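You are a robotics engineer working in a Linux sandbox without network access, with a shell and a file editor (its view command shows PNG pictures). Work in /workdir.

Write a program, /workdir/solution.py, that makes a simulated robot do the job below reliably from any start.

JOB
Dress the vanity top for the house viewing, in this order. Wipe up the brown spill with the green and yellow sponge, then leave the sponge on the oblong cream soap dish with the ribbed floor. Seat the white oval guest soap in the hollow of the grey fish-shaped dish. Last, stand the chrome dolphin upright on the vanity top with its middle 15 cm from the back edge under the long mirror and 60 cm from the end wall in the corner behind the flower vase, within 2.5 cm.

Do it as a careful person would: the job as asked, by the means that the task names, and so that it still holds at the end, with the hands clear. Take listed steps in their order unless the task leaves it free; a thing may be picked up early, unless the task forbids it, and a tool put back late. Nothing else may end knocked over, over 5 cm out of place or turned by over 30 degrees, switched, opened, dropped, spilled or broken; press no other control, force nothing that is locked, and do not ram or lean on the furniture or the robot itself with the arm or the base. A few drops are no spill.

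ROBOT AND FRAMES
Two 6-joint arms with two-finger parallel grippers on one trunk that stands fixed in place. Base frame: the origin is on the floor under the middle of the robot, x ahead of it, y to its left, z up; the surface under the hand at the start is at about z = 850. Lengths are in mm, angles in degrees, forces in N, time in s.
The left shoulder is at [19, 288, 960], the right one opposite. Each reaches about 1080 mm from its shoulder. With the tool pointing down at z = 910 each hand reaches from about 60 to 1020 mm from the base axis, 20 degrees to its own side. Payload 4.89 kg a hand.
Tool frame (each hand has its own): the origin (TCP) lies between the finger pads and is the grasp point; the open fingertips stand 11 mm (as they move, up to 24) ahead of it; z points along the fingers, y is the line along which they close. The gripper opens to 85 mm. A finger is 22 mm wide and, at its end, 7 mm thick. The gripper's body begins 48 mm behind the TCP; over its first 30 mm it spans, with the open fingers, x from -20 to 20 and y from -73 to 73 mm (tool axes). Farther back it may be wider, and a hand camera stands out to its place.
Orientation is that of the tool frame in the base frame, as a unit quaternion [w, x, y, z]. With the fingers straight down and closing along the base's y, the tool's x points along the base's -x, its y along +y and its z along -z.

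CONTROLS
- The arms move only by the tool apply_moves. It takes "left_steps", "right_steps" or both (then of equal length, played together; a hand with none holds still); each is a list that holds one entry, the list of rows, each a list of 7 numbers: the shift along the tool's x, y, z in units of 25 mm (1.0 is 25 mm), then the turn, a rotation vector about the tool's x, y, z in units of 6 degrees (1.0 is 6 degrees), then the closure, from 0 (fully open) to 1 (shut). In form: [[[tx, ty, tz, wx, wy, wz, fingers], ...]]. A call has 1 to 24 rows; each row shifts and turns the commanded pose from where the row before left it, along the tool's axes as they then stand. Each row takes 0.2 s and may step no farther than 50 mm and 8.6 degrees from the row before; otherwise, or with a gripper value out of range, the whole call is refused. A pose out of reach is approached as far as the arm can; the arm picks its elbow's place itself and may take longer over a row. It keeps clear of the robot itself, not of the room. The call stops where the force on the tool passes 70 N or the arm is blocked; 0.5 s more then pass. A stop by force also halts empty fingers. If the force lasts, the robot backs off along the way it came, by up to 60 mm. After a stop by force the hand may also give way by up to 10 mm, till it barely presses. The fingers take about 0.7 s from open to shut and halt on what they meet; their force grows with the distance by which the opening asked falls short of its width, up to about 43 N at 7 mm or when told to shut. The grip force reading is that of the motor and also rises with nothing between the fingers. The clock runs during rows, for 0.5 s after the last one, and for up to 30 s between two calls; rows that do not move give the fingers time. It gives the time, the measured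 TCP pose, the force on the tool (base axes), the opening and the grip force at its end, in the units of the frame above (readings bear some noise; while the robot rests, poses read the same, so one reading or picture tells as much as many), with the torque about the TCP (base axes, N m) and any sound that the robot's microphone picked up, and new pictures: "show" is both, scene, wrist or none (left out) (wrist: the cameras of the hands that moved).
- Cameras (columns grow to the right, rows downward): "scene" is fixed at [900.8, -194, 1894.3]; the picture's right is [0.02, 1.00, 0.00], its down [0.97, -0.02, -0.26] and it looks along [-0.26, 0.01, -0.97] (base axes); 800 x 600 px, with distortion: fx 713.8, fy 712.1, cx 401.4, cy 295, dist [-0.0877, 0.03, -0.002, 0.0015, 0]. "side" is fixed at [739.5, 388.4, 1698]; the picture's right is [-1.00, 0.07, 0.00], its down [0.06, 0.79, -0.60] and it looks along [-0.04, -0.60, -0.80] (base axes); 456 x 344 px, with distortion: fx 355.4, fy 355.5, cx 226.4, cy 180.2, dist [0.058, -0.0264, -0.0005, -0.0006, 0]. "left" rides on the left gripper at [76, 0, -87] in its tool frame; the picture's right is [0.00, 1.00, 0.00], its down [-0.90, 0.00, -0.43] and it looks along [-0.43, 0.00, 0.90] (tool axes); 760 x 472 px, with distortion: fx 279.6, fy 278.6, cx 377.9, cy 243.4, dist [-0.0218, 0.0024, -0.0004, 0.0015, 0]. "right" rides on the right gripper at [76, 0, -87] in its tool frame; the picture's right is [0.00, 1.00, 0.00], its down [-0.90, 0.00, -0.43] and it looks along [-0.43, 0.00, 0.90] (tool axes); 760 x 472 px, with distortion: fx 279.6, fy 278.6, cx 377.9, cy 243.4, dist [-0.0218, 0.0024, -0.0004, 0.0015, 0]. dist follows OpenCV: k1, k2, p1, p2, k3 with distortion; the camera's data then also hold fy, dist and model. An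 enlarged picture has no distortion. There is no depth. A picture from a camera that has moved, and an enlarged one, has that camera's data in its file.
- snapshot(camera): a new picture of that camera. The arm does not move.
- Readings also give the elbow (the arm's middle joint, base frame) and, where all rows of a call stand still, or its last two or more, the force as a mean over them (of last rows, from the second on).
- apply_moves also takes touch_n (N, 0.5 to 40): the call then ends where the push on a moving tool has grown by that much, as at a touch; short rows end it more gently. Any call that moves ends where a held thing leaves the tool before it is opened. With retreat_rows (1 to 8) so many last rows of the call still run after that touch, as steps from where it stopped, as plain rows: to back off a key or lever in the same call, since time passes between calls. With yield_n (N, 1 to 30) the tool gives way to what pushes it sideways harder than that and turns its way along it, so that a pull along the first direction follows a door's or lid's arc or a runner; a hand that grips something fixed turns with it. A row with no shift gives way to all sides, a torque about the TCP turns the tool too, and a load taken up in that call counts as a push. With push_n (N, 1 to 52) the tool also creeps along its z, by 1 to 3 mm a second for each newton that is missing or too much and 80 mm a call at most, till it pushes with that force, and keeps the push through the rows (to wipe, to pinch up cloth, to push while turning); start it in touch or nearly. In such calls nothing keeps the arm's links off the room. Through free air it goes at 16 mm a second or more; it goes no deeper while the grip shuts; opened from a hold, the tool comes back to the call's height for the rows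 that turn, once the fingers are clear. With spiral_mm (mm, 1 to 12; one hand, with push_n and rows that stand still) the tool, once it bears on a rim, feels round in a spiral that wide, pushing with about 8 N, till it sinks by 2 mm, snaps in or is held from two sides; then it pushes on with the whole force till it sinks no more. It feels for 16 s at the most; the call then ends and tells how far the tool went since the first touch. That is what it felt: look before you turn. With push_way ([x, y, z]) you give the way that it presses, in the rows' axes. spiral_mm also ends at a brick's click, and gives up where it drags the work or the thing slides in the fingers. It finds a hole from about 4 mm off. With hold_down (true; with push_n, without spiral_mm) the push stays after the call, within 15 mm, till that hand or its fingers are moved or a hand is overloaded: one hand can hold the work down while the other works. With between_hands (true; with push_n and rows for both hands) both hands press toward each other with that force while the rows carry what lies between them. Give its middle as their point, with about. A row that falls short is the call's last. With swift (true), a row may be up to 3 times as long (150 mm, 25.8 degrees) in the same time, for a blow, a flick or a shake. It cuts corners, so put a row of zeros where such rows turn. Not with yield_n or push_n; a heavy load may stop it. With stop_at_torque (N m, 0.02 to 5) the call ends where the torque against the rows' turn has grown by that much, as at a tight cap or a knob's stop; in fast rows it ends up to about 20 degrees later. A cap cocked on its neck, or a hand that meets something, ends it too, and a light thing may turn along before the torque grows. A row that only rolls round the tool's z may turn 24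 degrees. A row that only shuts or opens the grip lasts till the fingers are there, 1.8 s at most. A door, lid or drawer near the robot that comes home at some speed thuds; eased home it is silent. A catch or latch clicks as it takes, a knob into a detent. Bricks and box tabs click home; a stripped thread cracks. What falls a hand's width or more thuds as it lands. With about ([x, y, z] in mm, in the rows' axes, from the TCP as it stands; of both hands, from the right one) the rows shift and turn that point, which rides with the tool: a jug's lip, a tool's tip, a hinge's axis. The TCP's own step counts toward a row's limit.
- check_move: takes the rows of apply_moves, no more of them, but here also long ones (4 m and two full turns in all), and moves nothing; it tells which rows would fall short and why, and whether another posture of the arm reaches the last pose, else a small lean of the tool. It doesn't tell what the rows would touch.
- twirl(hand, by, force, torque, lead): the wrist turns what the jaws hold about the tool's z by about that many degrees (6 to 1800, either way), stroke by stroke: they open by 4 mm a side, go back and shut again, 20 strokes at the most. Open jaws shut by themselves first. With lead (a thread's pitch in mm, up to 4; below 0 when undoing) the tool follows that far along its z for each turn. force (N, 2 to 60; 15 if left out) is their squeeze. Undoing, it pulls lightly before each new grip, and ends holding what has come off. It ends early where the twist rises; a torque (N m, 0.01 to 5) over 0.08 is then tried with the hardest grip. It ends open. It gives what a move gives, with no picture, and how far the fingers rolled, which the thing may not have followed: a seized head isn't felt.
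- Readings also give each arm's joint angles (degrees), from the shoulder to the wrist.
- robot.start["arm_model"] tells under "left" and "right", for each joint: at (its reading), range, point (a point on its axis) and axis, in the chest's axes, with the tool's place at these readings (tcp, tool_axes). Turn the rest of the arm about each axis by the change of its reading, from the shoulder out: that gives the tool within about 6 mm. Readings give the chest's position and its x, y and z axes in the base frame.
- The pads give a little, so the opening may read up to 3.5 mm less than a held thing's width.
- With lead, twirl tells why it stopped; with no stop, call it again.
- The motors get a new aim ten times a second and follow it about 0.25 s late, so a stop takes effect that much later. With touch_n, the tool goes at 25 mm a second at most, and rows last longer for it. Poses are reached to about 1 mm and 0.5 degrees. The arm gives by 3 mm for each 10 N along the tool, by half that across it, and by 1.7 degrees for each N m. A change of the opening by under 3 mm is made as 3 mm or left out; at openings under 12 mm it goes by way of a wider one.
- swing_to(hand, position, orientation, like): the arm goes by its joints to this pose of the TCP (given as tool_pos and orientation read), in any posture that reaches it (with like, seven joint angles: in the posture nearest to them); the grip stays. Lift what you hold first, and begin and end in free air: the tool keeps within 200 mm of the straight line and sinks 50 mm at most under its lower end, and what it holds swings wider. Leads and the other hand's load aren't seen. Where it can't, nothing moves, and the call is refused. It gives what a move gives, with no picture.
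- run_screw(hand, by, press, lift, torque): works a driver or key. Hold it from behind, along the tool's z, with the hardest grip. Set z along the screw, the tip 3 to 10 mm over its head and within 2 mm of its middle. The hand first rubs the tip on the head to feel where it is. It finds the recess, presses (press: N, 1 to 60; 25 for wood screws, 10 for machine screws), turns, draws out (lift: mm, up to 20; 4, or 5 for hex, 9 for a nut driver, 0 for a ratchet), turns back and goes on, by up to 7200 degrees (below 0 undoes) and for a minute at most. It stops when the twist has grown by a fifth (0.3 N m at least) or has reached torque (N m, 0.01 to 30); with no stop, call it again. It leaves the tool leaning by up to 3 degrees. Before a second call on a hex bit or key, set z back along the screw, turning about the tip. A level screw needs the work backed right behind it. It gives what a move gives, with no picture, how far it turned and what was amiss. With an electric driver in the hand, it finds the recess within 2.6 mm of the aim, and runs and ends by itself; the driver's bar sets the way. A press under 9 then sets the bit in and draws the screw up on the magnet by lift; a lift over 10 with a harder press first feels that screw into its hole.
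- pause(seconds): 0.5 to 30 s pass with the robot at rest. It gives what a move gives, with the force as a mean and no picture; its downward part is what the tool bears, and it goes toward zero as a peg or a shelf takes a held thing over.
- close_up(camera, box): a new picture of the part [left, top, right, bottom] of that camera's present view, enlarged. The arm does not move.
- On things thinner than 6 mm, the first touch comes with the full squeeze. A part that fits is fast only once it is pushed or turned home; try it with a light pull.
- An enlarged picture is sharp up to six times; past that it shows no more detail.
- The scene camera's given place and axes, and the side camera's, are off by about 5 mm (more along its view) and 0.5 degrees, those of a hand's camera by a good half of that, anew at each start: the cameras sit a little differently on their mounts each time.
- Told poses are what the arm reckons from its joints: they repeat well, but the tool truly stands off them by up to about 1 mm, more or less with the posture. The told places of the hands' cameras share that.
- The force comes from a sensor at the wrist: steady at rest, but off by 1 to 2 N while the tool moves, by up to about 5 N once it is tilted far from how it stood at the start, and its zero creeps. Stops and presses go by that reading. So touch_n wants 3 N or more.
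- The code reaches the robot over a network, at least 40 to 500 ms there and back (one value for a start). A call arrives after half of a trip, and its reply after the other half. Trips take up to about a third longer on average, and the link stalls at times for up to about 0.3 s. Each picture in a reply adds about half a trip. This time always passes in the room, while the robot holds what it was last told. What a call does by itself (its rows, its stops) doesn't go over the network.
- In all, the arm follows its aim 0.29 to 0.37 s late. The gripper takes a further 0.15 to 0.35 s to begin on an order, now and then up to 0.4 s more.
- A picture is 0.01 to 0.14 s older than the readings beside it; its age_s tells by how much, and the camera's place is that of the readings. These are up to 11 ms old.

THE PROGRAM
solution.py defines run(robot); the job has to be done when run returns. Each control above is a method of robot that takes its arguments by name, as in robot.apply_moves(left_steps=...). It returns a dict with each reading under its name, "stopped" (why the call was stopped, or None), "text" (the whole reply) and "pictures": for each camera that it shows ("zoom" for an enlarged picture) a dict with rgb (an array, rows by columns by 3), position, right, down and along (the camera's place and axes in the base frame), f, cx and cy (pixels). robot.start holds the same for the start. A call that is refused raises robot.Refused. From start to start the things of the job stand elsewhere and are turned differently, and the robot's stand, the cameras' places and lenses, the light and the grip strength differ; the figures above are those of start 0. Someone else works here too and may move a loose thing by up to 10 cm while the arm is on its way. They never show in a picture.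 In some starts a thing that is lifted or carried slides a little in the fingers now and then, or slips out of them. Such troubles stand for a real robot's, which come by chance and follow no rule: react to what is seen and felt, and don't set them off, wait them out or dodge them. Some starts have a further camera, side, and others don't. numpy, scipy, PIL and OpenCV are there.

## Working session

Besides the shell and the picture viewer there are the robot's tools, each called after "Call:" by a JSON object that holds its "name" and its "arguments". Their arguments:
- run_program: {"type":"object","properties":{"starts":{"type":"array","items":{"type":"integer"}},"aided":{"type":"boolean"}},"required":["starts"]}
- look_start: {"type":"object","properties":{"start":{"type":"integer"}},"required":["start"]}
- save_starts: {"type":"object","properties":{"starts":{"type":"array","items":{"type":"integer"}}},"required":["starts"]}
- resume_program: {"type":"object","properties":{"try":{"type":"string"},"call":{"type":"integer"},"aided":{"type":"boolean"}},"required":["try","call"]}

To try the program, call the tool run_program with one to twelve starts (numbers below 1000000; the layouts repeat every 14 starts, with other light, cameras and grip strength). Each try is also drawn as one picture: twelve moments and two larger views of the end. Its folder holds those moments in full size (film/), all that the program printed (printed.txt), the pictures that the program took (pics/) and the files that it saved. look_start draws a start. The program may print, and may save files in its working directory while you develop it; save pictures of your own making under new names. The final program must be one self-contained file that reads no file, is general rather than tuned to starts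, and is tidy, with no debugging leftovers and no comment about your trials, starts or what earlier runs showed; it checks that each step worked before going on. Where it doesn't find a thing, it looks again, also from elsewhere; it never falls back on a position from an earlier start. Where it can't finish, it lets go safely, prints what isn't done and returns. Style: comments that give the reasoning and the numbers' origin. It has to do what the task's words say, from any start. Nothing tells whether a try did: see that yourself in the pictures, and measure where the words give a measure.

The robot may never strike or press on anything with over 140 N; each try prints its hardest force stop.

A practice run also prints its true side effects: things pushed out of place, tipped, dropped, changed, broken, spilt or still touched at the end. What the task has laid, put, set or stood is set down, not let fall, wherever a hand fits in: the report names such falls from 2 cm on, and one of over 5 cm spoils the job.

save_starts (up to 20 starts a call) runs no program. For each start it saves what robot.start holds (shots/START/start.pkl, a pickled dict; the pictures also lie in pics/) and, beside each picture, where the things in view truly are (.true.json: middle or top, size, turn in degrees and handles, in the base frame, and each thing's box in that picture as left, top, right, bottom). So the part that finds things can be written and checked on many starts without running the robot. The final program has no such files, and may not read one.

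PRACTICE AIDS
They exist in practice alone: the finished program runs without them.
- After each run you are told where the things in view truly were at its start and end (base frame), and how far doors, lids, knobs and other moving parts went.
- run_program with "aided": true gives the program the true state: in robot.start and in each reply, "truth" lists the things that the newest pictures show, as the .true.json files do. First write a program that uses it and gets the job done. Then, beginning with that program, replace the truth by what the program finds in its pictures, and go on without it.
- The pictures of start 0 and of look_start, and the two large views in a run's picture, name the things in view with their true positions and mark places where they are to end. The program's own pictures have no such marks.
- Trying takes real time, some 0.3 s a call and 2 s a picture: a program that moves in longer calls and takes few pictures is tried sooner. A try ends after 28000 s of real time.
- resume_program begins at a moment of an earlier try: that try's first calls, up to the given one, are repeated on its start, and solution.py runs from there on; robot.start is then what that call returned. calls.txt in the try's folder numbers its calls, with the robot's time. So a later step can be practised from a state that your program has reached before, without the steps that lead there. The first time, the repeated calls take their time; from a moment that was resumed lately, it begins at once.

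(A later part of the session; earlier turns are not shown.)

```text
truly, at the start (base frame, mm): sponge middle [716.0, 49.0, 866.0]; soap dish middle [936.0, 6.0, 862.0], turned 10.0 degrees; guest soap middle [668.0, -249.0, 867.0], turned -77.0 degrees; spa dish top [942.0, -185.0, 854.0], turned 117.0 degrees; chrome dolphin middle [818.0, -436.0, 918.0], turned -180.0 degrees; vanity top top [830.0, -200.0, 850.0], turned -180.0 degrees
truly, at the end (base frame, mm): sponge middle [937.0, 6.0, 879.0]; soap dish middle [936.0, 6.0, 862.0], turned 10.0 degrees; guest soap middle [941.0, -185.0, 871.0], turned 117.0 degrees; spa dish top [941.0, -186.0, 854.0], turned 117.0 degrees; chrome dolphin middle [929.0, -450.0, 918.0], turned 180.0 degrees; vanity top top [830.0, -200.0, 850.0], turned -180.0 degrees
truly, parts that move: window basin hot tap turns from 0 (shut) to 90 (open) degrees: 0 at the start, 0 to 0 on the way, 0 at the end; vanity top drawer slides from 0 (shut) to 293 (open) mm: 0 at the start, 0 to 0 on the way, 0 at the end; side basin cold tap turns from 0 (shut) to 90 (open) degrees: 0 at the start, 0 to 0 on the way, 0 at the end; left power point switch turns from -10 (shut) to 10 (open) degrees: -10 at the start, -10 to -10 on the way, -10 at the end
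-112.  884.   80.    0.  -20.]] 0.24594781757408057
   [truth] call 15 sponge [716.  48. 879.  85.] -> [ 685. -118.  862.   81.]
   [truth] call 16 sponge [ 685. -118.  862.   81.] -> [ 685. -118.  851.   80.]
touch [ 6.85300000e+02 -1.12000000e+02  8.89200000e+02  7.99055166e+01
 -2.30757102e-01 -2.01746284e+01]
   [truth] call 17 sponge [ 685. -118.  851.   80.] -> [ 689. -118.  850.   81.]
wiped None [ 6.88000000e+02 -1.11500000e+02  8.84800000e+02  8.04636007e+01
 -1.04079896e-01 -1.98518198e+01] 44.5 6.3 [2.6, -2.2, 5.5]
   [truth] call 18 sponge [ 689. -118.  850.   81.] -> [ 685. -117.  881.   81.]
   [truth] call 19 sponge [ 685. -117.  881.   81.] -> [645. -78. 901.  80.]
release [ 931.    5.  896. -170.    0.  -20.] 9.694389430561955
   [truth] call 21 sponge [645. -78. 901.  80.] -> [750.  36. 902. 129.]
   [truth] call 22 sponge [750.  36. 902. 129.] -> [857. 126. 901.   9.]
   [truth] call 24 sponge [857. 126. 901.   9.] -> [937.   6. 882.   8.]
   [truth] call 26 sponge [937.   6. 882.   8.] -> [938.   6. 861.   8.]
down stopped in row 4 (left hand): the force on the tool changed  [ 0.2 -0.1  2.4 -0.1  0.1 -0.1] 43.9 5.4 [0.5, -0.4, 0.2]
grasp right Grasp(name='guest soap', yaw=0, pitch=-10, point=array([ 2.43107449,  0.        , 28.78730854]), width=46)
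gripped 46.0 22.2
   [truth] call 38 guest soap [ 669. -249.  850.  -77.] -> [ 668. -249.  891.  -77.]
lifted None 46.0 21.6
release [ 939. -184.  883.  117.   -4.  -10.] 16.0
   [truth] call 39 guest soap [ 668. -249.  891.  -77.] -> [ 831. -127.  909.   50.]
   [truth] call 40 guest soap [ 831. -127.  909.   50.] -> [ 859. -105.  913.   72.]
   [truth] call 42 guest soap [ 859. -105.  913.   72.] -> [ 942. -184.  892.  117.]
   [truth] call 44 guest soap [ 942. -184.  892.  117.] -> [ 941. -185.  852.  117.]
down stopped in row 6 (right hand): the force on the tool changed [ 0.3 -0.2  0.8  0.2 -0.   0.1] 46.0 22.0 [0.0, 0.8, 0.4]
grasp right Grasp(name='dolphin', yaw=180, pitch=0, point=array([  0.,   0., 112.]), width=37)
gripped 36.0 21.9
   [truth] call 55 dolphin [ 818. -436.  850. -180.] -> [ 818. -435.  865. -180.]
lifted None 36.0 22.0
release [ 930. -450.  962.    0.    0.    0.] 2.6992019797547755
   [truth] call 56 dolphin [ 818. -435.  865. -180.] -> [ 930. -450.  868.  180.]
   [truth] call 58 dolphin [ 930. -450.  868.  180.] -> [ 929. -450.  850.  180.]
down stopped in row 4 (right hand): the force on the tool changed [-0.5 -0.6  2.2 -0.2  0.1 -0. ] 36.0 21.8 [0.0, 0.3, -2.2]

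start 6: the program ran to its end; ended at 104 s after 61 calls; force stops 0; side effects: none; picture: runs/006_start6/film.png
truly, at the start (base frame, mm): sponge middle [669.0, 26.0, 866.0]; soap dish middle [889.0, 47.0, 862.0], turned -131.0 degrees; guest soap middle [572.0, -532.0, 867.0], turned -105.0 degrees; spa dish top [799.0, -310.0, 854.0], turned 124.0 degrees; chrome dolphin middle [779.0, -563.0, 918.0], turned 180.0 degrees; vanity top top [730.0, -250.0, 850.0], turned 180.0 degrees; fish soap dish middle [793.0, -301.0, 865.0], turned 124.0 degrees
truly, at the end (base frame, mm): sponge middle [889.0, 48.0, 880.0]; soap dish middle [889.0, 47.0, 862.0], turned -131.0 degrees; guest soap middle [799.0, -312.0, 871.0], turned 129.0 degrees; spa dish top [798.0, -311.0, 854.0], turned 124.0 degrees; chrome dolphin middle [828.0, -501.0, 918.0], turned 180.0 degrees; vanity top top [730.0, -250.0, 850.0], turned 180.0 degrees
truly, parts that move: window basin hot tap turns from 0 (shut) to 90 (open) degrees: 0 at the start, 0 to 0 on the way, 0 at the end; vanity top drawer slides from 0 (shut) to 293 (open) mm: 0 at the start, 0 to 0 on the way, 0 at the end; side basin cold tap turns from 0 (shut) to 90 (open) degrees: 0 at the start, 0 to 0 on the way, 0 at the end
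828201,  0.        , 34.15569669]), width=65)
gripped 44.1 7.2
   [truth] call 14 sponge [670.  26. 850.  25.] -> [670.  27. 878.  24.]
lifted None 43.7 5.1
wipe [[ 650. -236.  884.    0.    0.   20.]
 [ 650. -116.  884.    0.    0.   20.]] 1.2287347921176286
   [truth] call 15 sponge [670.  27. 878.  24.] -> [ 656. -117.  861.   -1.]
   [truth] call 16 sponge [ 656. -117.  861.   -1.] -> [ 656. -117.  851.   -1.]
touch [ 6.50000000e+02 -1.16200000e+02  8.89900000e+02  7.29585962e-02
 -2.45560801e-01  2.00357126e+01]
   [truth] call 17 sponge [ 656. -117.  851.   -1.] -> [ 656. -121.  850.   -1.]
wiped None [ 6.49700000e+02 -1.18200000e+02  8.84200000e+02 -3.05351330e-01
 -4.11402076e-01  2.00369652e+01] 44.1 6.0 [-1.5, -3.4, 5.2]
   [truth] call 18 sponge [ 656. -121.  850.   -1.] -> [ 657. -116.  880.   -1.]
   [truth] call 19 sponge [ 657. -116.  880.   -1.] -> [696. -76. 901.  -1.]
release [886.  43. 896.  49.   0.  20.] 0.0
   [truth] call 21 sponge [696. -76. 901.  -1.] -> [ 852. -116.  901.    3.]
   [truth] call 23 sponge [ 853. -116.  900.    3.] -> [891.  47. 881.  49.]
   [truth] call 25 sponge [891.  48. 881.  49.] -> [890.  49. 861.  49.]
down stopped in row 4 (left hand): the force on the tool changed  [-0.4  0.3  2.8 -0.  -0.   0.1] 43.7 5.1 [-0.4, 0.7, 1.8]
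grasp right Grasp(name='guest soap', yaw=180, pitch=0, point=array([ 0.,  0., 29.]), width=46)
gripped 46.0 31.5
   [truth] call 37 guest soap [ 572. -532.  850. -105.] -> [ 572. -531.  891. -104.]
lifted None 46.0 31.9
release [ 799. -310.  883.  -56.    0.    0.] 0.0
   [truth] call 38 guest soap [ 572. -531.  891. -104.] -> [ 841. -230.  913.  174.]
   [truth] call 40 guest soap [ 841. -230.  913.  174.] -> [ 800. -312.  892.  129.]
   [truth] call 42 guest soap [ 800. -312.  892.  129.] -> [ 799. -311.  854.  129.]
down stopped in row 5 (right hand): the force on the tool changed [-0.5 -0.3 -0.1 -0.1  0.1  0.1] 46.0 30.9 [0.0, 0.1, 0.7]
grasp right Grasp(name='dolphin', yaw=180, pitch=0, point=array([  0.,   0., 112.]), width=37)
gripped 36.1 31.9
   [truth] call 53 dolphin [ 778. -563.  850. -180.] -> [ 777. -564.  867. -180.]
lifted None 36.1 31.4
release [ 830. -500.  962.    0.    0.    0.] 0.0
   [truth] call 54 dolphin [ 777. -564.  867. -180.] -> [ 829. -500.  870. -180.]
   [truth] call 56 dolphin [ 829. -500.  869. -180.] -> [ 828. -501.  850. -180.]
down stopped in row 4 (right hand): the force on the tool changed [-0.4  0.2  0.8 -0.  -0.2  0.1] 36.1 31.2 [0.1, -0.3, -2.1]

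start 7: the program ran to its end; ended at 108 s after 61 calls; force stops 0; side effects: none; picture: runs/006_start7/film.png
truly, at the start (base frame, mm): sponge middle [830.0, 63.0, 866.0]; soap dish middle [966.0, 7.0, 862.0], turned 94.0 degrees; guest soap middle [673.0, -363.0, 867.0], turned -15.0 degrees; spa dish top [985.0, -277.0, 854.0], turned 40.0 degrees; chrome dolphin middle [823.0, -502.0, 918.0], turned -180.0 degrees; vanity top top [830.0, -250.0, 850.0], turned -180.0 degrees
truly, at the end (base frame, mm): sponge middle [962.0, 6.0, 880.0]; soap dish middle [961.0, 7.0, 862.0], turned 94.0 degrees; guest soap middle [985.0, -278.0, 871.0], turned 40.0 degrees; spa dish top [985.0, -278.0, 854.0], turned 40.0 degrees; chrome dolphin middle [930.0, -501.0, 918.0], turned 180.0 degrees; vanity top top [830.0, -250.0, 850.0], turned -180.0 degrees
truly, parts that move: window basin hot tap turns from 0 (shut) to 90 (open) degrees: 0 at the start, 0 to 0 on the way, 0 at the end; side basin cold tap turns from 0 (shut) to 90 (open) degrees: 0 at the start, 0 to 0 on the way, 0 at the end; vanity top drawer slides from 0 (shut) to 293 (open) mm: 0 at the start, 0 to 0 on the way, 0 at the end
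0.    0.   30.]] 0.9695572342902085
   [truth] call 15 sponge [832.  64. 878.  19.] -> [ 767. -106.  861.    0.]
   [truth] call 16 sponge [ 767. -106.  861.    0.] -> [ 765. -106.  851.    0.]
touch [ 7.56200000e+02 -1.06200000e+02  8.89100000e+02 -1.10669190e-01
  2.96721531e-02  3.00177987e+01]
   [truth] call 17 sponge [ 765. -106.  851.    0.] -> [ 765. -112.  850.    0.]
wiped None [ 7.55900000e+02 -1.08800000e+02  8.82500000e+02 -2.30367778e-01
 -4.12681465e-01  3.02697797e+01] 44.5 6.4 [1.0, -3.5, 5.6]
   [truth] call 18 sponge [ 765. -112.  850.    0.] -> [ 766. -107.  878.    1.]
   [truth] call 19 sponge [ 766. -107.  878.    1.] -> [ 843. -113.  898.  135.]
release [959.  14. 894. -86.  12.  30.] 49.529491446702195
   [truth] call 21 sponge [ 844. -113.  898.  135.] -> [798.  84. 906.  93.]
   [truth] call 23 sponge [798.  84. 906.  94.] -> [965.   5. 884.  94.]
   [truth] call 25 sponge [965.   5. 884.  94.] -> [965.   4. 862.  94.]
down stopped in row 5 (left hand): the force on the tool changed  [ 0.8 -0.1  6.4 -0.1  0.2  0. ] 43.5 5.3 [1.3, -0.7, 1.9]
   [truth] call 26 sponge [965.   4. 862.  94.] -> [962.   6. 864.  94.]
   [truth] call 26 ribbed dish [966.   7. 850.  94.] -> [961.   7. 850.  94.]
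grasp right Grasp(name='guest soap', yaw=0, pitch=20, point=array([-4.78828201,  0.        , 28.15569669]), width=46)
gripped 46.0 25.9
   [truth] call 37 guest soap [ 673. -363.  850.  -15.] -> [ 673. -364.  892.  -15.]
lifted None 46.0 25.5
release [ 981. -280.  882.   40.    0.   20.] 0.0
   [truth] call 38 guest soap [ 673. -364.  892.  -15.] -> [ 986. -360.  912.   -5.]
   [truth] call 40 guest soap [ 986. -360.  913.   -5.] -> [ 986. -276.  892.   40.]
   [truth] call 42 guest soap [ 985. -276.  892.   40.] -> [ 986. -277.  854.   40.]
down stopped in row 6 (right hand): the force on the tool changed [ 0.5 -0.2 -0.4  0.1 -0.  -0.1] 46.0 25.1 [0.7, -0.4, 1.4]
grasp right Grasp(name='dolphin', yaw=180, pitch=10, point=array([ 2.43107449e+00, -2.97720759e-16,  1.11787309e+02]), width=37)
gripped 36.0 25.5
   [truth] call 53 dolphin [ 823. -502.  850. -180.] -> [ 822. -502.  865. -179.]
lifted None 36.0 25.9
release [ 928. -500.  962.    0.    0.   10.] 0.0
   [truth] call 54 dolphin [ 822. -502.  865. -179.] -> [ 930. -501.  867. -179.]
   [truth] call 56 dolphin [ 930. -501.  867. -179.] -> [ 930. -500.  850.  180.]
down stopped in row 4 (right hand): the force on the tool changed [ 0.2  0.1  2.6 -0.4 -0.2  0.2] 36.0 26.3 [-0.4, -0.3, -1.9]

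start 8: the program ran to its end; ended at 96 s after 60 calls; force stops 0; side effects: none; picture: runs/006_start8/film.png
truly, at the start (base frame, mm): sponge middle [890.0, -87.0, 866.0]; soap dish middle [778.0, 67.0, 862.0], turned 179.0 degrees; guest soap middle [682.0, -422.0, 867.0], turned 101.0 degrees; spa dish top [839.0, -264.0, 854.0], turned -90.0 degrees; chrome dolphin middle [773.0, -520.0, 918.0], turned 180.0 degrees; vanity top top [830.0, -200.0, 850.0], turned 180.0 degrees
truly, at the end (base frame, mm): sponge middle [779.0, 67.0, 880.0]; soap dish middle [778.0, 67.0, 862.0], turned 179.0 degrees; guest soap middle [840.0, -263.0, 871.0], turned -90.0 degrees; spa dish top [839.0, -264.0, 854.0], turned -90.0 degrees; chrome dolphin middle [928.0, -450.0, 918.0], turned -180.0 degrees; vanity top top [830.0, -200.0, 850.0], turned 180.0 degrees
truly, parts that move: window basin hot tap turns from 0 (shut) to 90 (open) degrees: 0 at the start, 0 to 0 on the way, 0 at the end; vanity top drawer slides from 0 (shut) to 293 (open) mm: 0 at the start, 0 to 0 on the way, 0 at the end; side basin cold tap turns from 0 (shut) to 90 (open) degrees: 0 at the start, 0 to 0 on the way, 0 at the end; left power point switch turns from -10 (shut) to 10 (open) degrees: -10 at the start, -10 to -10 on the way, -10 at the end
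h=10, point=array([-2.43107449,  0.        , 34.78730854]), width=65)
gripped 43.2 7.2
   [truth] call 14 sponge [890. -86. 850.   6.] -> [891. -87. 879.   6.]
lifted None 42.9 5.2
wipe [[ 731. -179.  885.  -20.    0.   10.]
 [ 772.  -66.  885.  -20.    0.   10.]] 1.2880516994152456
   [truth] call 15 sponge [891. -87. 879.   6.] -> [775. -67. 863. 160.]
   [truth] call 16 sponge [775. -67. 863. 160.] -> [775. -67. 851. 160.]
touch [ 7.71900000e+02 -6.55000000e+01  8.90600000e+02 -1.97777672e+01
 -2.06460535e-02  9.90779533e+00]
   [truth] call 17 sponge [775. -67. 851. 160.] -> [775. -71. 850. 160.]
wiped None [ 7.72600000e+02 -6.75000000e+01  8.83800000e+02 -2.02709373e+01
 -2.36805111e-01  1.04206476e+01] 43.2 7.1 [-1.0, -3.4, 5.7]
   [truth] call 18 sponge [775. -71. 850. 160.] -> [776. -68. 881. 160.]
   [truth] call 19 sponge [776. -68. 881. 160.] -> [816. -27. 900. 160.]
release [776.  67. 897.  -1.   0.  10.] 0.0
   [truth] call 21 sponge [816. -27. 900. 160.] -> [779. -53. 902.  -1.]
   [truth] call 23 sponge [779. -53. 902.  -1.] -> [779.  67. 882.  -1.]
   [truth] call 25 sponge [779.  67. 881.  -1.] -> [780.  67. 861.  -1.]
down stopped in row 4 (right hand): the force on the tool changed [ 0.6  0.2  2.4 -0.1 -0.3  0.2] 42.9 6.1 [0.0, -0.3, 1.8]
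grasp right Grasp(name='guest soap', yaw=180, pitch=0, point=array([ 0.,  0., 29.]), width=46)
gripped 45.9 35.5
   [truth] call 36 guest soap [ 681. -422.  850.  101.] -> [ 682. -423.  892.  101.]
lifted None 45.9 35.5
release [ 839. -264.  883.   90.    0.    0.] 0.0
   [truth] call 37 guest soap [ 682. -423.  892.  101.] -> [ 920. -304.  912. -136.]
   [truth] call 39 guest soap [ 920. -304.  912. -136.] -> [ 839. -263.  892.  -90.]
   [truth] call 41 guest soap [ 839. -263.  892.  -90.] -> [ 839. -263.  854.  -90.]
down stopped in row 5 (right hand): the force on the tool changed [ 0.4 -0.5  0.2  0.2  0.1 -0.2] 45.9 36.2 [0.0, -0.3, 0.6]
grasp right Grasp(name='dolphin', yaw=180, pitch=0, point=array([  0.,   0., 112.]), width=37)
gripped 35.9 35.2
   [truth] call 52 dolphin [ 772. -520.  850. -180.] -> [ 771. -519.  867. -180.]
lifted None 35.9 35.7
release [ 930. -450.  962.    0.    0.    0.] 2.6944014013078004
   [truth] call 53 dolphin [ 771. -519.  867. -180.] -> [ 927. -449.  870. -180.]
   [truth] call 55 dolphin [ 928. -449.  870. -180.] -> [ 928. -450.  850. -180.]
down stopped in row 4 (right hand): the force on the tool changed [-0.5  0.3  1.3 -0.   0.  -0.1] 35.9 34.8 [-0.1, 0.0, -1.6]

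start 9: the program ran to its end; ended at 111 s after 62 calls; force stops 0; side effects: none; picture: runs/006_start9/film.png
truly, at the start (base frame, mm): sponge middle [693.0, 25.0, 866.0]; soap dish middle [891.0, 139.0, 862.0], turned 81.0 degrees; guest soap middle [793.0, -271.0, 867.0], turned -67.0 degrees; spa dish top [944.0, -123.0, 854.0], turned 8.0 degrees; chrome dolphin middle [771.0, -515.0, 918.0], turned -180.0 degrees; vanity top top [830.0, -200.0, 850.0], turned -180.0 degrees
truly, at the end (base frame, mm): sponge middle [891.0, 139.0, 880.0]; soap dish middle [891.0, 139.0, 862.0], turned 81.0 degrees; guest soap middle [944.0, -126.0, 871.0], turned -171.0 degrees; spa dish top [944.0, -125.0, 854.0], turned 9.0 degrees; chrome dolphin middle [929.0, -451.0, 918.0], turned 180.0 degrees; vanity top top [830.0, -200.0, 850.0], turned -180.0 degrees
truly, parts that move: window basin hot tap turns from 0 (shut) to 90 (open) degrees: 0 at the start, 0 to 0 on the way, 0 at the end; vanity top drawer slides from 0 (shut) to 293 (open) mm: 0 at the start, 0 to 0 on the way, 0 at the end; side basin cold tap turns from 0 (shut) to 90 (open) degrees: 0 at the start, 0 to 0 on the way, 0 at the end
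e 43.6 5.7
wipe [[ 716. -162.  885.  -40.    0.    0.]
 [ 794.  -70.  885.  -40.    0.    0.]] 6.710599179175714
   [truth] call 15 sponge [693.  25. 880.  94.] -> [ 716. -155.  862.  145.]
   [truth] call 16 sponge [ 716. -155.  862.  145.] -> [ 717. -162.  861.  140.]
   [truth] call 17 sponge [ 717. -162.  861.  140.] -> [ 716. -163.  851.  139.]
touch [ 7.16200000e+02 -1.62100000e+02  8.91300000e+02 -3.99858248e+01
 -1.07655304e-01  3.91682554e-02]
   [truth] call 18 sponge [ 716. -163.  851.  139.] -> [ 720. -160.  850.  140.]
wiped None [ 7.18300000e+02 -1.60500000e+02  8.85500000e+02 -3.98769514e+01
  3.71774432e-01  3.52757395e-01] 44.0 6.9 [1.7, 2.1, 5.5]
   [truth] call 19 sponge [ 720. -160.  850.  140.] -> [ 717. -163.  881.  140.]
   [truth] call 20 sponge [ 717. -163.  881.  140.] -> [ 677. -202.  901.  140.]
release [891. 139. 897.  81.   0.   0.] 0.0
   [truth] call 22 sponge [ 676. -202.  901.  140.] -> [773. 179. 902.  81.]
   [truth] call 24 sponge [773. 179. 902.  81.] -> [891. 139. 881.  81.]
   [truth] call 26 sponge [891. 139. 880.  81.] -> [891. 139. 861.  81.]
down stopped in row 4 (left hand): the force on the tool changed  [-0.1 -0.3  3.4 -0.1  0.1  0.1] 44.0 6.3 [-0.1, -0.3, 1.7]
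grasp right Grasp(name='guest soap', yaw=180, pitch=10, point=array([ 2.43107449e+00, -2.97720759e-16,  2.87873085e+01]), width=46)
gripped 46.0 40.5
   [truth] call 38 guest soap [ 792. -271.  850.  -67.] -> [ 792. -271.  891.  -66.]
lifted None 46.0 41.0
release [ 942. -123.  883.    8.    0.   10.] 0.04362470652426964
   [truth] call 39 guest soap [ 792. -271.  891.  -66.] -> [ 864.  -43.  910. -127.]
   [truth] call 41 guest soap [ 863.  -43.  910. -127.] -> [ 945. -125.  890. -172.]
   [truth] call 43 guest soap [ 945. -125.  890. -172.] -> [ 944. -125.  853. -172.]
down stopped in row 5 (right hand): the force on the tool changed [ 0.2 -0.1  1.1  0.1  0.2  0.1] 46.0 41.2 [0.0, -0.3, 1.1]
grasp right Grasp(name='dolphin', yaw=180, pitch=0, point=array([  0.,   0., 112.]), width=37)
gripped 36.0 41.2
   [truth] call 54 dolphin [ 771. -515.  850.  180.] -> [ 769. -516.  866.  180.]
lifted None 36.0 41.3
release [ 930. -450.  962.    0.    0.    0.] 2.687492304866282
   [truth] call 55 dolphin [ 769. -516.  866.  180.] -> [ 929. -451.  867.  180.]
   [truth] call 57 dolphin [ 929. -451.  867.  180.] -> [ 929. -451.  850.  180.]
down stopped in row 4 (right hand): the force on the tool changed [-0.3  0.5  2.3 -0.  -0.1 -0. ] 36.0 40.2 [0.7, 0.6, -0.8]

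start 10: the program ran to its end; ended at 133 s after 74 calls; force stops 0; side effects: none; picture: runs/006_start10/film.png
truly, at the start (base frame, mm): sponge middle [700.0, 0.0, 866.0]; soap dish middle [876.0, 112.0, 862.0], turned -130.0 degrees; guest soap middle [773.0, -467.0, 867.0], turned -107.0 degrees; spa dish top [872.0, -128.0, 854.0], turned -113.0 degrees; chrome dolphin middle [787.0, -368.0, 918.0], turned -180.0 degrees; vanity top top [780.0, -200.0, 850.0], turned -180.0 degrees
truly, at the end (base frame, mm): sponge middle [876.0, 112.0, 880.0]; soap dish middle [876.0, 112.0, 862.0], turned -130.0 degrees; guest soap middle [873.0, -128.0, 871.0], turned -113.0 degrees; spa dish top [872.0, -128.0, 854.0], turned -113.0 degrees; chrome dolphin middle [880.0, -451.0, 918.0], turned -180.0 degrees; vanity top top [780.0, -200.0, 850.0], turned -180.0 degrees
truly, parts that move: window basin hot tap turns from 0 (shut) to 90 (open) degrees: 0 at the start, 0 to 0 on the way, 0 at the end; vanity top drawer slides from 0 (shut) to 293 (open) mm: 0 at the start, 0 to 0 on the way, 0 at the end; side basin cold tap turns from 0 (shut) to 90 (open) degrees: 0 at the start, 0 to 0 on the way, 0 at the end
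ll 37 guest soap [ 773. -467.  850. -107.] -> [ 773. -467.  891. -107.]
lifted None 46.1 37.5
release [ 872. -128.  883.   67.    0.    0.] 0.0
   [truth] call 38 guest soap [ 773. -467.  891. -107.] -> [ 704. -254.  841. -112.]
MISHAP the right hand did not arrive: stopped in row 20 (right hand): the held thing left the tool; the commanded pose is now the measured one ["clock: 74.8\nleft_tool_pos: [479.6, 460.6, 1181.3]\nleft_orientation: [-0.002, -0.003, 1.0, 0.0]\nleft_contact_force: [-0.1, -0.3, 0.3]\nleft_ft_torque: [0.04, -0.02, -0.01]\nleft_finger_gap: 74.9\nleft_finger_force: 0.1\nleft_joint angles: [-24.0, -12.0, 0.0, 95.0, 82.8, 90.1, -23.7]\nleft_elbow: [-17.9, 378.1, 1375.8]\nright_tool_pos: [729.6, -214.0, 940.5]\nright_orientation: [0.002, 0.761, -0.649, 0.002]\nright_contact_force: [-0.1, -0.3, 0.2]\nright_ft_torque: [0.06, -0.01, 0.0]\nright_finger_gap: 9.6\nright_finger_force: 2.2\nright_joint angles: [6.2, 31.5, 0.0, 79.5, 111.0, 90.3, -92.9]\nright_elbow: [280.1, -389.0, 1323.1]\nright joints allow a turn about the tool's z of: [260.0, -80.0]\nchest position: [-0.1, 0.0, 959.9]\nchest axes: [[1.0, 0.0, 0.0001], [0.0, 1.0, 0.0], [-0.0001, 0.0, 1.0]]\nstopped in row 20 (right hand): the held thing left the tool; the commanded pose is now the measured one"]
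grasp right Grasp(name='guest soap', yaw=180, pitch=0, point=array([ 0.,  0., 29.]), width=46)
gripped 46.1 37.4
   [truth] call 50 guest soap [ 704. -254.  841. -112.] -> [ 704. -253.  879. -112.]
lifted None 46.1 37.4
release [ 872. -128.  883.   67.    0.    0.] 0.0
   [truth] call 51 guest soap [ 704. -253.  879. -112.] -> [ 792. -128.  909.  -68.]
   [truth] call 53 guest soap [ 792. -128.  909.  -68.] -> [ 873. -128.  889. -113.]
   [truth] call 55 guest soap [ 873. -128.  889. -113.] -> [ 872. -128.  845. -113.]
down stopped in row 5 (right hand): the force on the tool changed [ 0.2  0.1 -7.   0.2  0.   0.2] 46.1 37.3 [0.0, 0.3, 0.8]
grasp right Grasp(name='dolphin', yaw=180, pitch=0, point=array([  0.,   0., 112.]), width=37)
gripped 35.8 37.3
   [truth] call 66 dolphin [ 787. -368.  850. -180.] -> [ 787. -367.  867. -180.]
lifted None 35.8 37.3
release [ 880. -450.  962.    0.    0.    0.] 0.0
   [truth] call 67 dolphin [ 787. -367.  867. -180.] -> [ 880. -451.  868.  180.]
   [truth] call 69 dolphin [ 879. -451.  868.  180.] -> [ 880. -451.  850. -180.]
down stopped in row 4 (right hand): the force on the tool changed [ 0.1 -0.2  1.6  0.1 -0.1 -0. ] 35.8 37.1 [-0.4, 0.4, -1.6]

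start 11: the program ran to its end; ended at 101 s after 61 calls; force stops 0; side effects: none; picture: runs/006_start11/film.png
truly, at the start (base frame, mm): sponge middle [637.0, 58.0, 866.0]; soap dish middle [831.0, 97.0, 862.0], turned 98.0 degrees; guest soap middle [785.0, -187.0, 867.0], turned 33.0 degrees; spa dish top [908.0, -190.0, 854.0], turned 90.0 degrees; chrome dolphin middle [710.0, -488.0, 918.0], turned 180.0 degrees; vanity top top [730.0, -200.0, 850.0], turned 180.0 degrees
truly, at the end (base frame, mm): sponge middle [831.0, 96.0, 880.0]; soap dish middle [831.0, 97.0, 862.0], turned 98.0 degrees; guest soap middle [908.0, -190.0, 871.0], turned -90.0 degrees; spa dish top [908.0, -190.0, 854.0], turned 90.0 degrees; chrome dolphin middle [830.0, -449.0, 918.0], turned 180.0 degrees; vanity top top [730.0, -200.0, 850.0], turned 180.0 degrees
truly, parts that move: window basin hot tap turns from 0 (shut) to 90 (open) degrees: 0 at the start, 0 to 0 on the way, 0 at the end; vanity top drawer slides from 0 (shut) to 293 (open) mm: 0 at the start, 0 to 0 on the way, 0 at the end
th] call 14 sponge [637.  58. 850. 141.] -> [637.  57. 878. 141.]
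lifted None 43.6 5.0
wipe [[ 688.  -74.  885.  -40.    0.    0.]
 [ 610. -166.  885.  -40.    0.    0.]] 0.04967837750045199
   [truth] call 15 sponge [637.  57. 878. 141.] -> [688. -73. 860. 140.]
   [truth] call 16 sponge [688. -73. 860. 140.] -> [688. -74. 851. 140.]
touch [ 6.88100000e+02 -7.38000000e+01  8.91200000e+02 -3.98771774e+01
  1.95397354e-01  5.38642025e-01]
   [truth] call 17 sponge [688. -74. 851. 140.] -> [685. -78. 850. 140.]
wiped None [ 6.86000000e+02 -7.63000000e+01  8.86100000e+02 -3.99855021e+01
 -1.85991190e-01 -1.76142799e-01] 43.6 7.2 [-2.7, -2.4, 6.0]
   [truth] call 18 sponge [685. -78. 850. 140.] -> [688. -74. 880. 140.]
   [truth] call 19 sponge [688. -74. 880. 140.] -> [768. -74. 900. 140.]
release [831.  97. 897. -82.   0.   0.] 0.0
   [truth] call 21 sponge [768. -74. 900. 140.] -> [711.  57. 902.  98.]
   [truth] call 23 sponge [711.  56. 902.  98.] -> [832.  97. 881.  97.]
   [truth] call 25 sponge [832.  97. 880.  97.] -> [832.  96. 860.  97.]
down stopped in row 4 (left hand): the force on the tool changed  [ 0.8 -0.7  3.  -0.1  0.  -0. ] 43.2 5.4 [0.1, 0.0, 2.6]
   [truth] call 26 sponge [832.  96. 860.  97.] -> [831.  96. 864.  96.]
grasp right Grasp(name='guest soap', yaw=90, pitch=20, point=array([-2.93197712e-16, -4.78828201e+00,  2.81556967e+01]), width=64)
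gripped 63.6 30.3
   [truth] call 37 guest soap [ 786. -187.  850.   33.] -> [ 785. -187.  891.   33.]
lifted None 63.6 30.8
release [ 903. -190.  882.    0.    0.   20.] 0.0
   [truth] call 38 guest soap [ 785. -187.  891.   33.] -> [ 907. -269.  911.  -91.]
   [truth] call 40 guest soap [ 907. -269.  911.  -91.] -> [ 907. -189.  892.  -90.]
   [truth] call 42 guest soap [ 907. -189.  892.  -90.] -> [ 908. -190.  854.  -90.]
down stopped in row 6 (right hand): the force on the tool changed [ 0.2 -0.7  0.1  0.   0.2 -0.1] 63.6 31.0 [0.1, 0.0, 2.1]
grasp right Grasp(name='dolphin', yaw=180, pitch=0, point=array([  0.,   0., 112.]), width=37)
gripped 36.0 31.1
   [truth] call 53 dolphin [ 710. -487.  850.  180.] -> [ 710. -487.  868.  180.]
lifted None 36.0 30.5
release [ 830. -450.  962.    0.    0.    0.] 0.0
   [truth] call 54 dolphin [ 710. -487.  868.  180.] -> [ 829. -449.  869. -180.]
   [truth] call 56 dolphin [ 829. -450.  869.  180.] -> [ 830. -449.  850.  180.]
down stopped in row 4 (right hand): the force on the tool changed [-0.3  0.   1.  -0.   0.  -0. ] 36.0 31.0 [-0.2, -0.3, -2.0]

start 12: the program ran to its end; ended at 110 s after 62 calls; force stops 0; side effects: none; picture: runs/006_start12/film.png
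truly, at the start (base frame, mm): sponge middle [641.0, 73.0, 866.0]; soap dish middle [909.0, 115.0, 862.0], turned -160.0 degrees; guest soap middle [789.0, -460.0, 867.0], turned -44.0 degrees; spa dish top [899.0, -183.0, 854.0], turned -125.0 degrees; chrome dolphin middle [807.0, -377.0, 918.0], turned 180.0 degrees; vanity top top [780.0, -200.0, 850.0], turned 180.0 degrees
truly, at the end (base frame, mm): sponge middle [909.0, 115.0, 880.0]; soap dish middle [909.0, 115.0, 862.0], turned -160.0 degrees; guest soap middle [899.0, -184.0, 871.0], turned -125.0 degrees; spa dish top [899.0, -183.0, 854.0], turned -125.0 degrees; chrome dolphin middle [879.0, -451.0, 918.0], turned 180.0 degrees; vanity top top [780.0, -200.0, 850.0], turned 180.0 degrees
truly, parts that move: window basin hot tap turns from 0 (shut) to 90 (open) degrees: 0 at the start, 0 to 0 on the way, 0 at the end; vanity top drawer slides from 0 (shut) to 293 (open) mm: 0 at the start, 0 to 0 on the way, 0 at the end; side basin cold tap turns from 0 (shut) to 90 (open) degrees: 0 at the start, 0 to 0 on the way, 0 at the end; side basin hot tap turns from 0 (shut) to 90 (open) degrees: 0 at the start, 0 to 0 on the way, 0 at the end
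       , 34.78730854]), width=65)
gripped 44.5 6.6
   [truth] call 14 sponge [641.  72. 850.  71.] -> [640.  73. 880.  72.]
lifted None 43.7 5.1
wipe [[ 757. -126.  885.   80.    0.  -10.]
 [ 638. -105.  885.   80.    0.  -10.]] 0.3957044822935977
   [truth] call 15 sponge [640.  73. 880.  72.] -> [ 636. -108.  861.   79.]
   [truth] call 16 sponge [ 636. -108.  861.   79.] -> [ 638. -108.  851.   79.]
touch [ 6.38200000e+02 -1.05000000e+02  8.89600000e+02  7.96550029e+01
  3.78284545e-03 -9.85875578e+00]
wiped None [ 6.39300000e+02 -1.05000000e+02  8.85200000e+02  8.01784296e+01
 -4.05191914e-01 -1.03908637e+01] 44.5 6.3 [2.8, -0.9, 5.3]
   [truth] call 18 sponge [ 641. -109.  850.   80.] -> [ 638. -108.  882.   80.]
   [truth] call 19 sponge [ 638. -108.  882.   80.] -> [637. -28. 881.  80.]
release [ 907.  114.  897. -160.    0.  -10.] 0.0
   [truth] call 21 sponge [637. -28. 882.  80.] -> [739.  97. 882. 128.]
   [truth] call 22 sponge [739.  97. 882. 128.] -> [829. 195. 882.  19.]
   [truth] call 24 sponge [829. 195. 881.  19.] -> [910. 115. 882.  18.]
   [truth] call 26 sponge [910. 115. 881.  18.] -> [910. 115. 861.  18.]
down stopped in row 4 (left hand): the force on the tool changed  [ 0.6 -0.4  2.5 -0.1 -0.3  0. ] 44.0 5.9 [-0.6, 0.5, 1.8]
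grasp right Grasp(name='guest soap', yaw=0, pitch=-20, point=array([ 4.78828201,  0.        , 28.15569669]), width=46)
gripped 45.9 26.8
   [truth] call 38 guest soap [ 789. -460.  850.  -44.] -> [ 789. -460.  891.  -44.]
lifted None 45.9 27.0
release [ 896. -187.  882. -125.    0.  -20.] 0.0
   [truth] call 39 guest soap [ 789. -460.  891.  -44.] -> [ 779. -184.  913. -125.]
   [truth] call 41 guest soap [ 779. -184.  913. -125.] -> [ 899. -184.  892. -125.]
   [truth] call 43 guest soap [ 899. -184.  891. -125.] -> [ 899. -184.  854. -125.]
down stopped in row 6 (right hand): the force on the tool changed [-0.1 -0.4  0.6 -0.2 -0.1 -0.1] 45.9 26.4 [0.0, 0.2, 2.2]
grasp right Grasp(name='dolphin', yaw=180, pitch=0, point=array([  0.,   0., 112.]), width=37)
gripped 36.1 26.8
   [truth] call 54 dolphin [ 807. -377.  850.  180.] -> [ 806. -377.  866.  180.]
lifted None 36.1 26.5
release [ 880. -450.  962.    0.    0.    0.] 0.0
   [truth] call 55 dolphin [ 806. -377.  866.  180.] -> [ 879. -451.  869. -180.]
   [truth] call 57 dolphin [ 879. -451.  869. -180.] -> [ 879. -450.  850.  180.]
down stopped in row 4 (right hand): the force on the tool changed [ 0.4  0.1  1.2 -0.1 -0.1 -0.1] 36.1 26.9 [0.0, 0.1, -1.7]

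start 13: the program ran to its end; ended at 103 s after 62 calls; force stops 0; side effects: none; picture: runs/006_start13/film.png
truly, at the start (base frame, mm): sponge middle [576.0, 92.0, 866.0]; soap dish middle [868.0, -59.0, 862.0], turned 77.0 degrees; guest soap middle [849.0, -438.0, 867.0], turned -157.0 degrees; spa dish top [822.0, -272.0, 854.0], turned 90.0 degrees; chrome dolphin middle [681.0, -395.0, 918.0], turned -180.0 degrees; vanity top top [730.0, -200.0, 850.0], turned -180.0 degrees
truly, at the end (base frame, mm): sponge middle [868.0, -59.0, 879.0]; soap dish middle [868.0, -59.0, 862.0], turned 77.0 degrees; guest soap middle [822.0, -272.0, 871.0], turned 90.0 degrees; spa dish top [822.0, -272.0, 854.0], turned 90.0 degrees; chrome dolphin middle [830.0, -450.0, 918.0], turned -180.0 degrees; vanity top top [730.0, -200.0, 850.0], turned -180.0 degrees
truly, parts that move: window basin hot tap turns from 0 (shut) to 90 (open) degrees: 0 at the start, 0 to 0 on the way, 0 at the end; vanity top drawer slides from 0 (shut) to 293 (open) mm: 0 at the start, 0 to 0 on the way, 0 at the end; side basin cold tap turns from 0 (shut) to 90 (open) degrees: 0 at the start, 0 to 0 on the way, 0 at the end
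6
   [truth] call 15 sponge [576.  92. 850.  66.] -> [576.  92. 878.  67.]
lifted None 42.4 4.8
wipe [[ 698. -156.  885.   60.    0.    0.]
 [ 594.  -96.  885.   60.    0.    0.]] 0.3086284256535571
   [truth] call 16 sponge [576.  92. 878.  67.] -> [594. -96. 860.  60.]
   [truth] call 17 sponge [594. -96. 860.  60.] -> [595. -96. 851.  60.]
touch [ 5.94100000e+02 -9.59000000e+01  8.91500000e+02  6.00015512e+01
  2.65860668e-02  4.12316814e-01]
   [truth] call 18 sponge [595. -96. 851.  60.] -> [599. -99. 850.  61.]
wiped None [ 5.96400000e+02 -9.74000000e+01  8.85200000e+02  5.98457661e+01
 -3.97126337e-01 -2.28569483e-01] 43.5 7.5 [3.0, -1.6, 5.8]
   [truth] call 19 sponge [599. -99. 850.  61.] -> [594. -96. 881.  60.]
   [truth] call 20 sponge [594. -96. 881.  60.] -> [595. -16. 900.  60.]
release [868. -59. 897.  77.   0.   0.] 2.7143703679200826
   [truth] call 22 sponge [595. -16. 900.  60.] -> [748. -19. 901.  77.]
   [truth] call 24 sponge [748. -19. 901.  77.] -> [868. -58. 882.  77.]
   [truth] call 26 sponge [868. -58. 881.  77.] -> [869. -58. 861.  77.]
down stopped in row 4 (right hand): the force on the tool changed [ 0.2  0.2  3.6 -0.1 -0.4 -0.3] 43.3 5.8 [-0.4, -0.1, 1.8]
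grasp right Grasp(name='guest soap', yaw=180, pitch=0, point=array([ 0.,  0., 29.]), width=46)
gripped 46.1 37.6
   [truth] call 37 guest soap [ 849. -438.  850. -157.] -> [ 849. -438.  892. -157.]
lifted None 46.1 38.4
release [ 822. -272.  883.  -90.    0.    0.] 0.0
   [truth] call 38 guest soap [ 849. -438.  892. -157.] -> [ 740. -237.  911.   77.]
   [truth] call 39 guest soap [ 740. -237.  911.   77.] -> [ 743. -231.  912.   45.]
   [truth] call 41 guest soap [ 743. -231.  912.   45.] -> [ 822. -272.  892.   90.]
   [truth] call 43 guest soap [ 822. -272.  892.   91.] -> [ 822. -271.  854.   90.]
down stopped in row 6 (right hand): the force on the tool changed [-0.1  0.  -0.4 -0.2  0.  -0. ] 46.1 38.0 [0.0, 0.0, 1.1]
grasp right Grasp(name='dolphin', yaw=180, pitch=0, point=array([  0.,   0., 112.]), width=37)
gripped 36.0 37.9
   [truth] call 54 dolphin [ 680. -395.  850. -180.] -> [ 680. -395.  867.  180.]
lifted None 36.0 37.6
release [ 830. -450.  962.    0.    0.    0.] 0.0
   [truth] call 55 dolphin [ 680. -395.  867.  180.] -> [ 829. -450.  867. -180.]
   [truth] call 57 dolphin [ 829. -450.  867. -180.] -> [ 830. -450.  850. -180.]
down stopped in row 4 (right hand): the force on the tool changed [ 0.7  0.   1.5  0.2 -0.   0.1] 36.0 38.1 [-0.4, -0.3, -1.7]
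```

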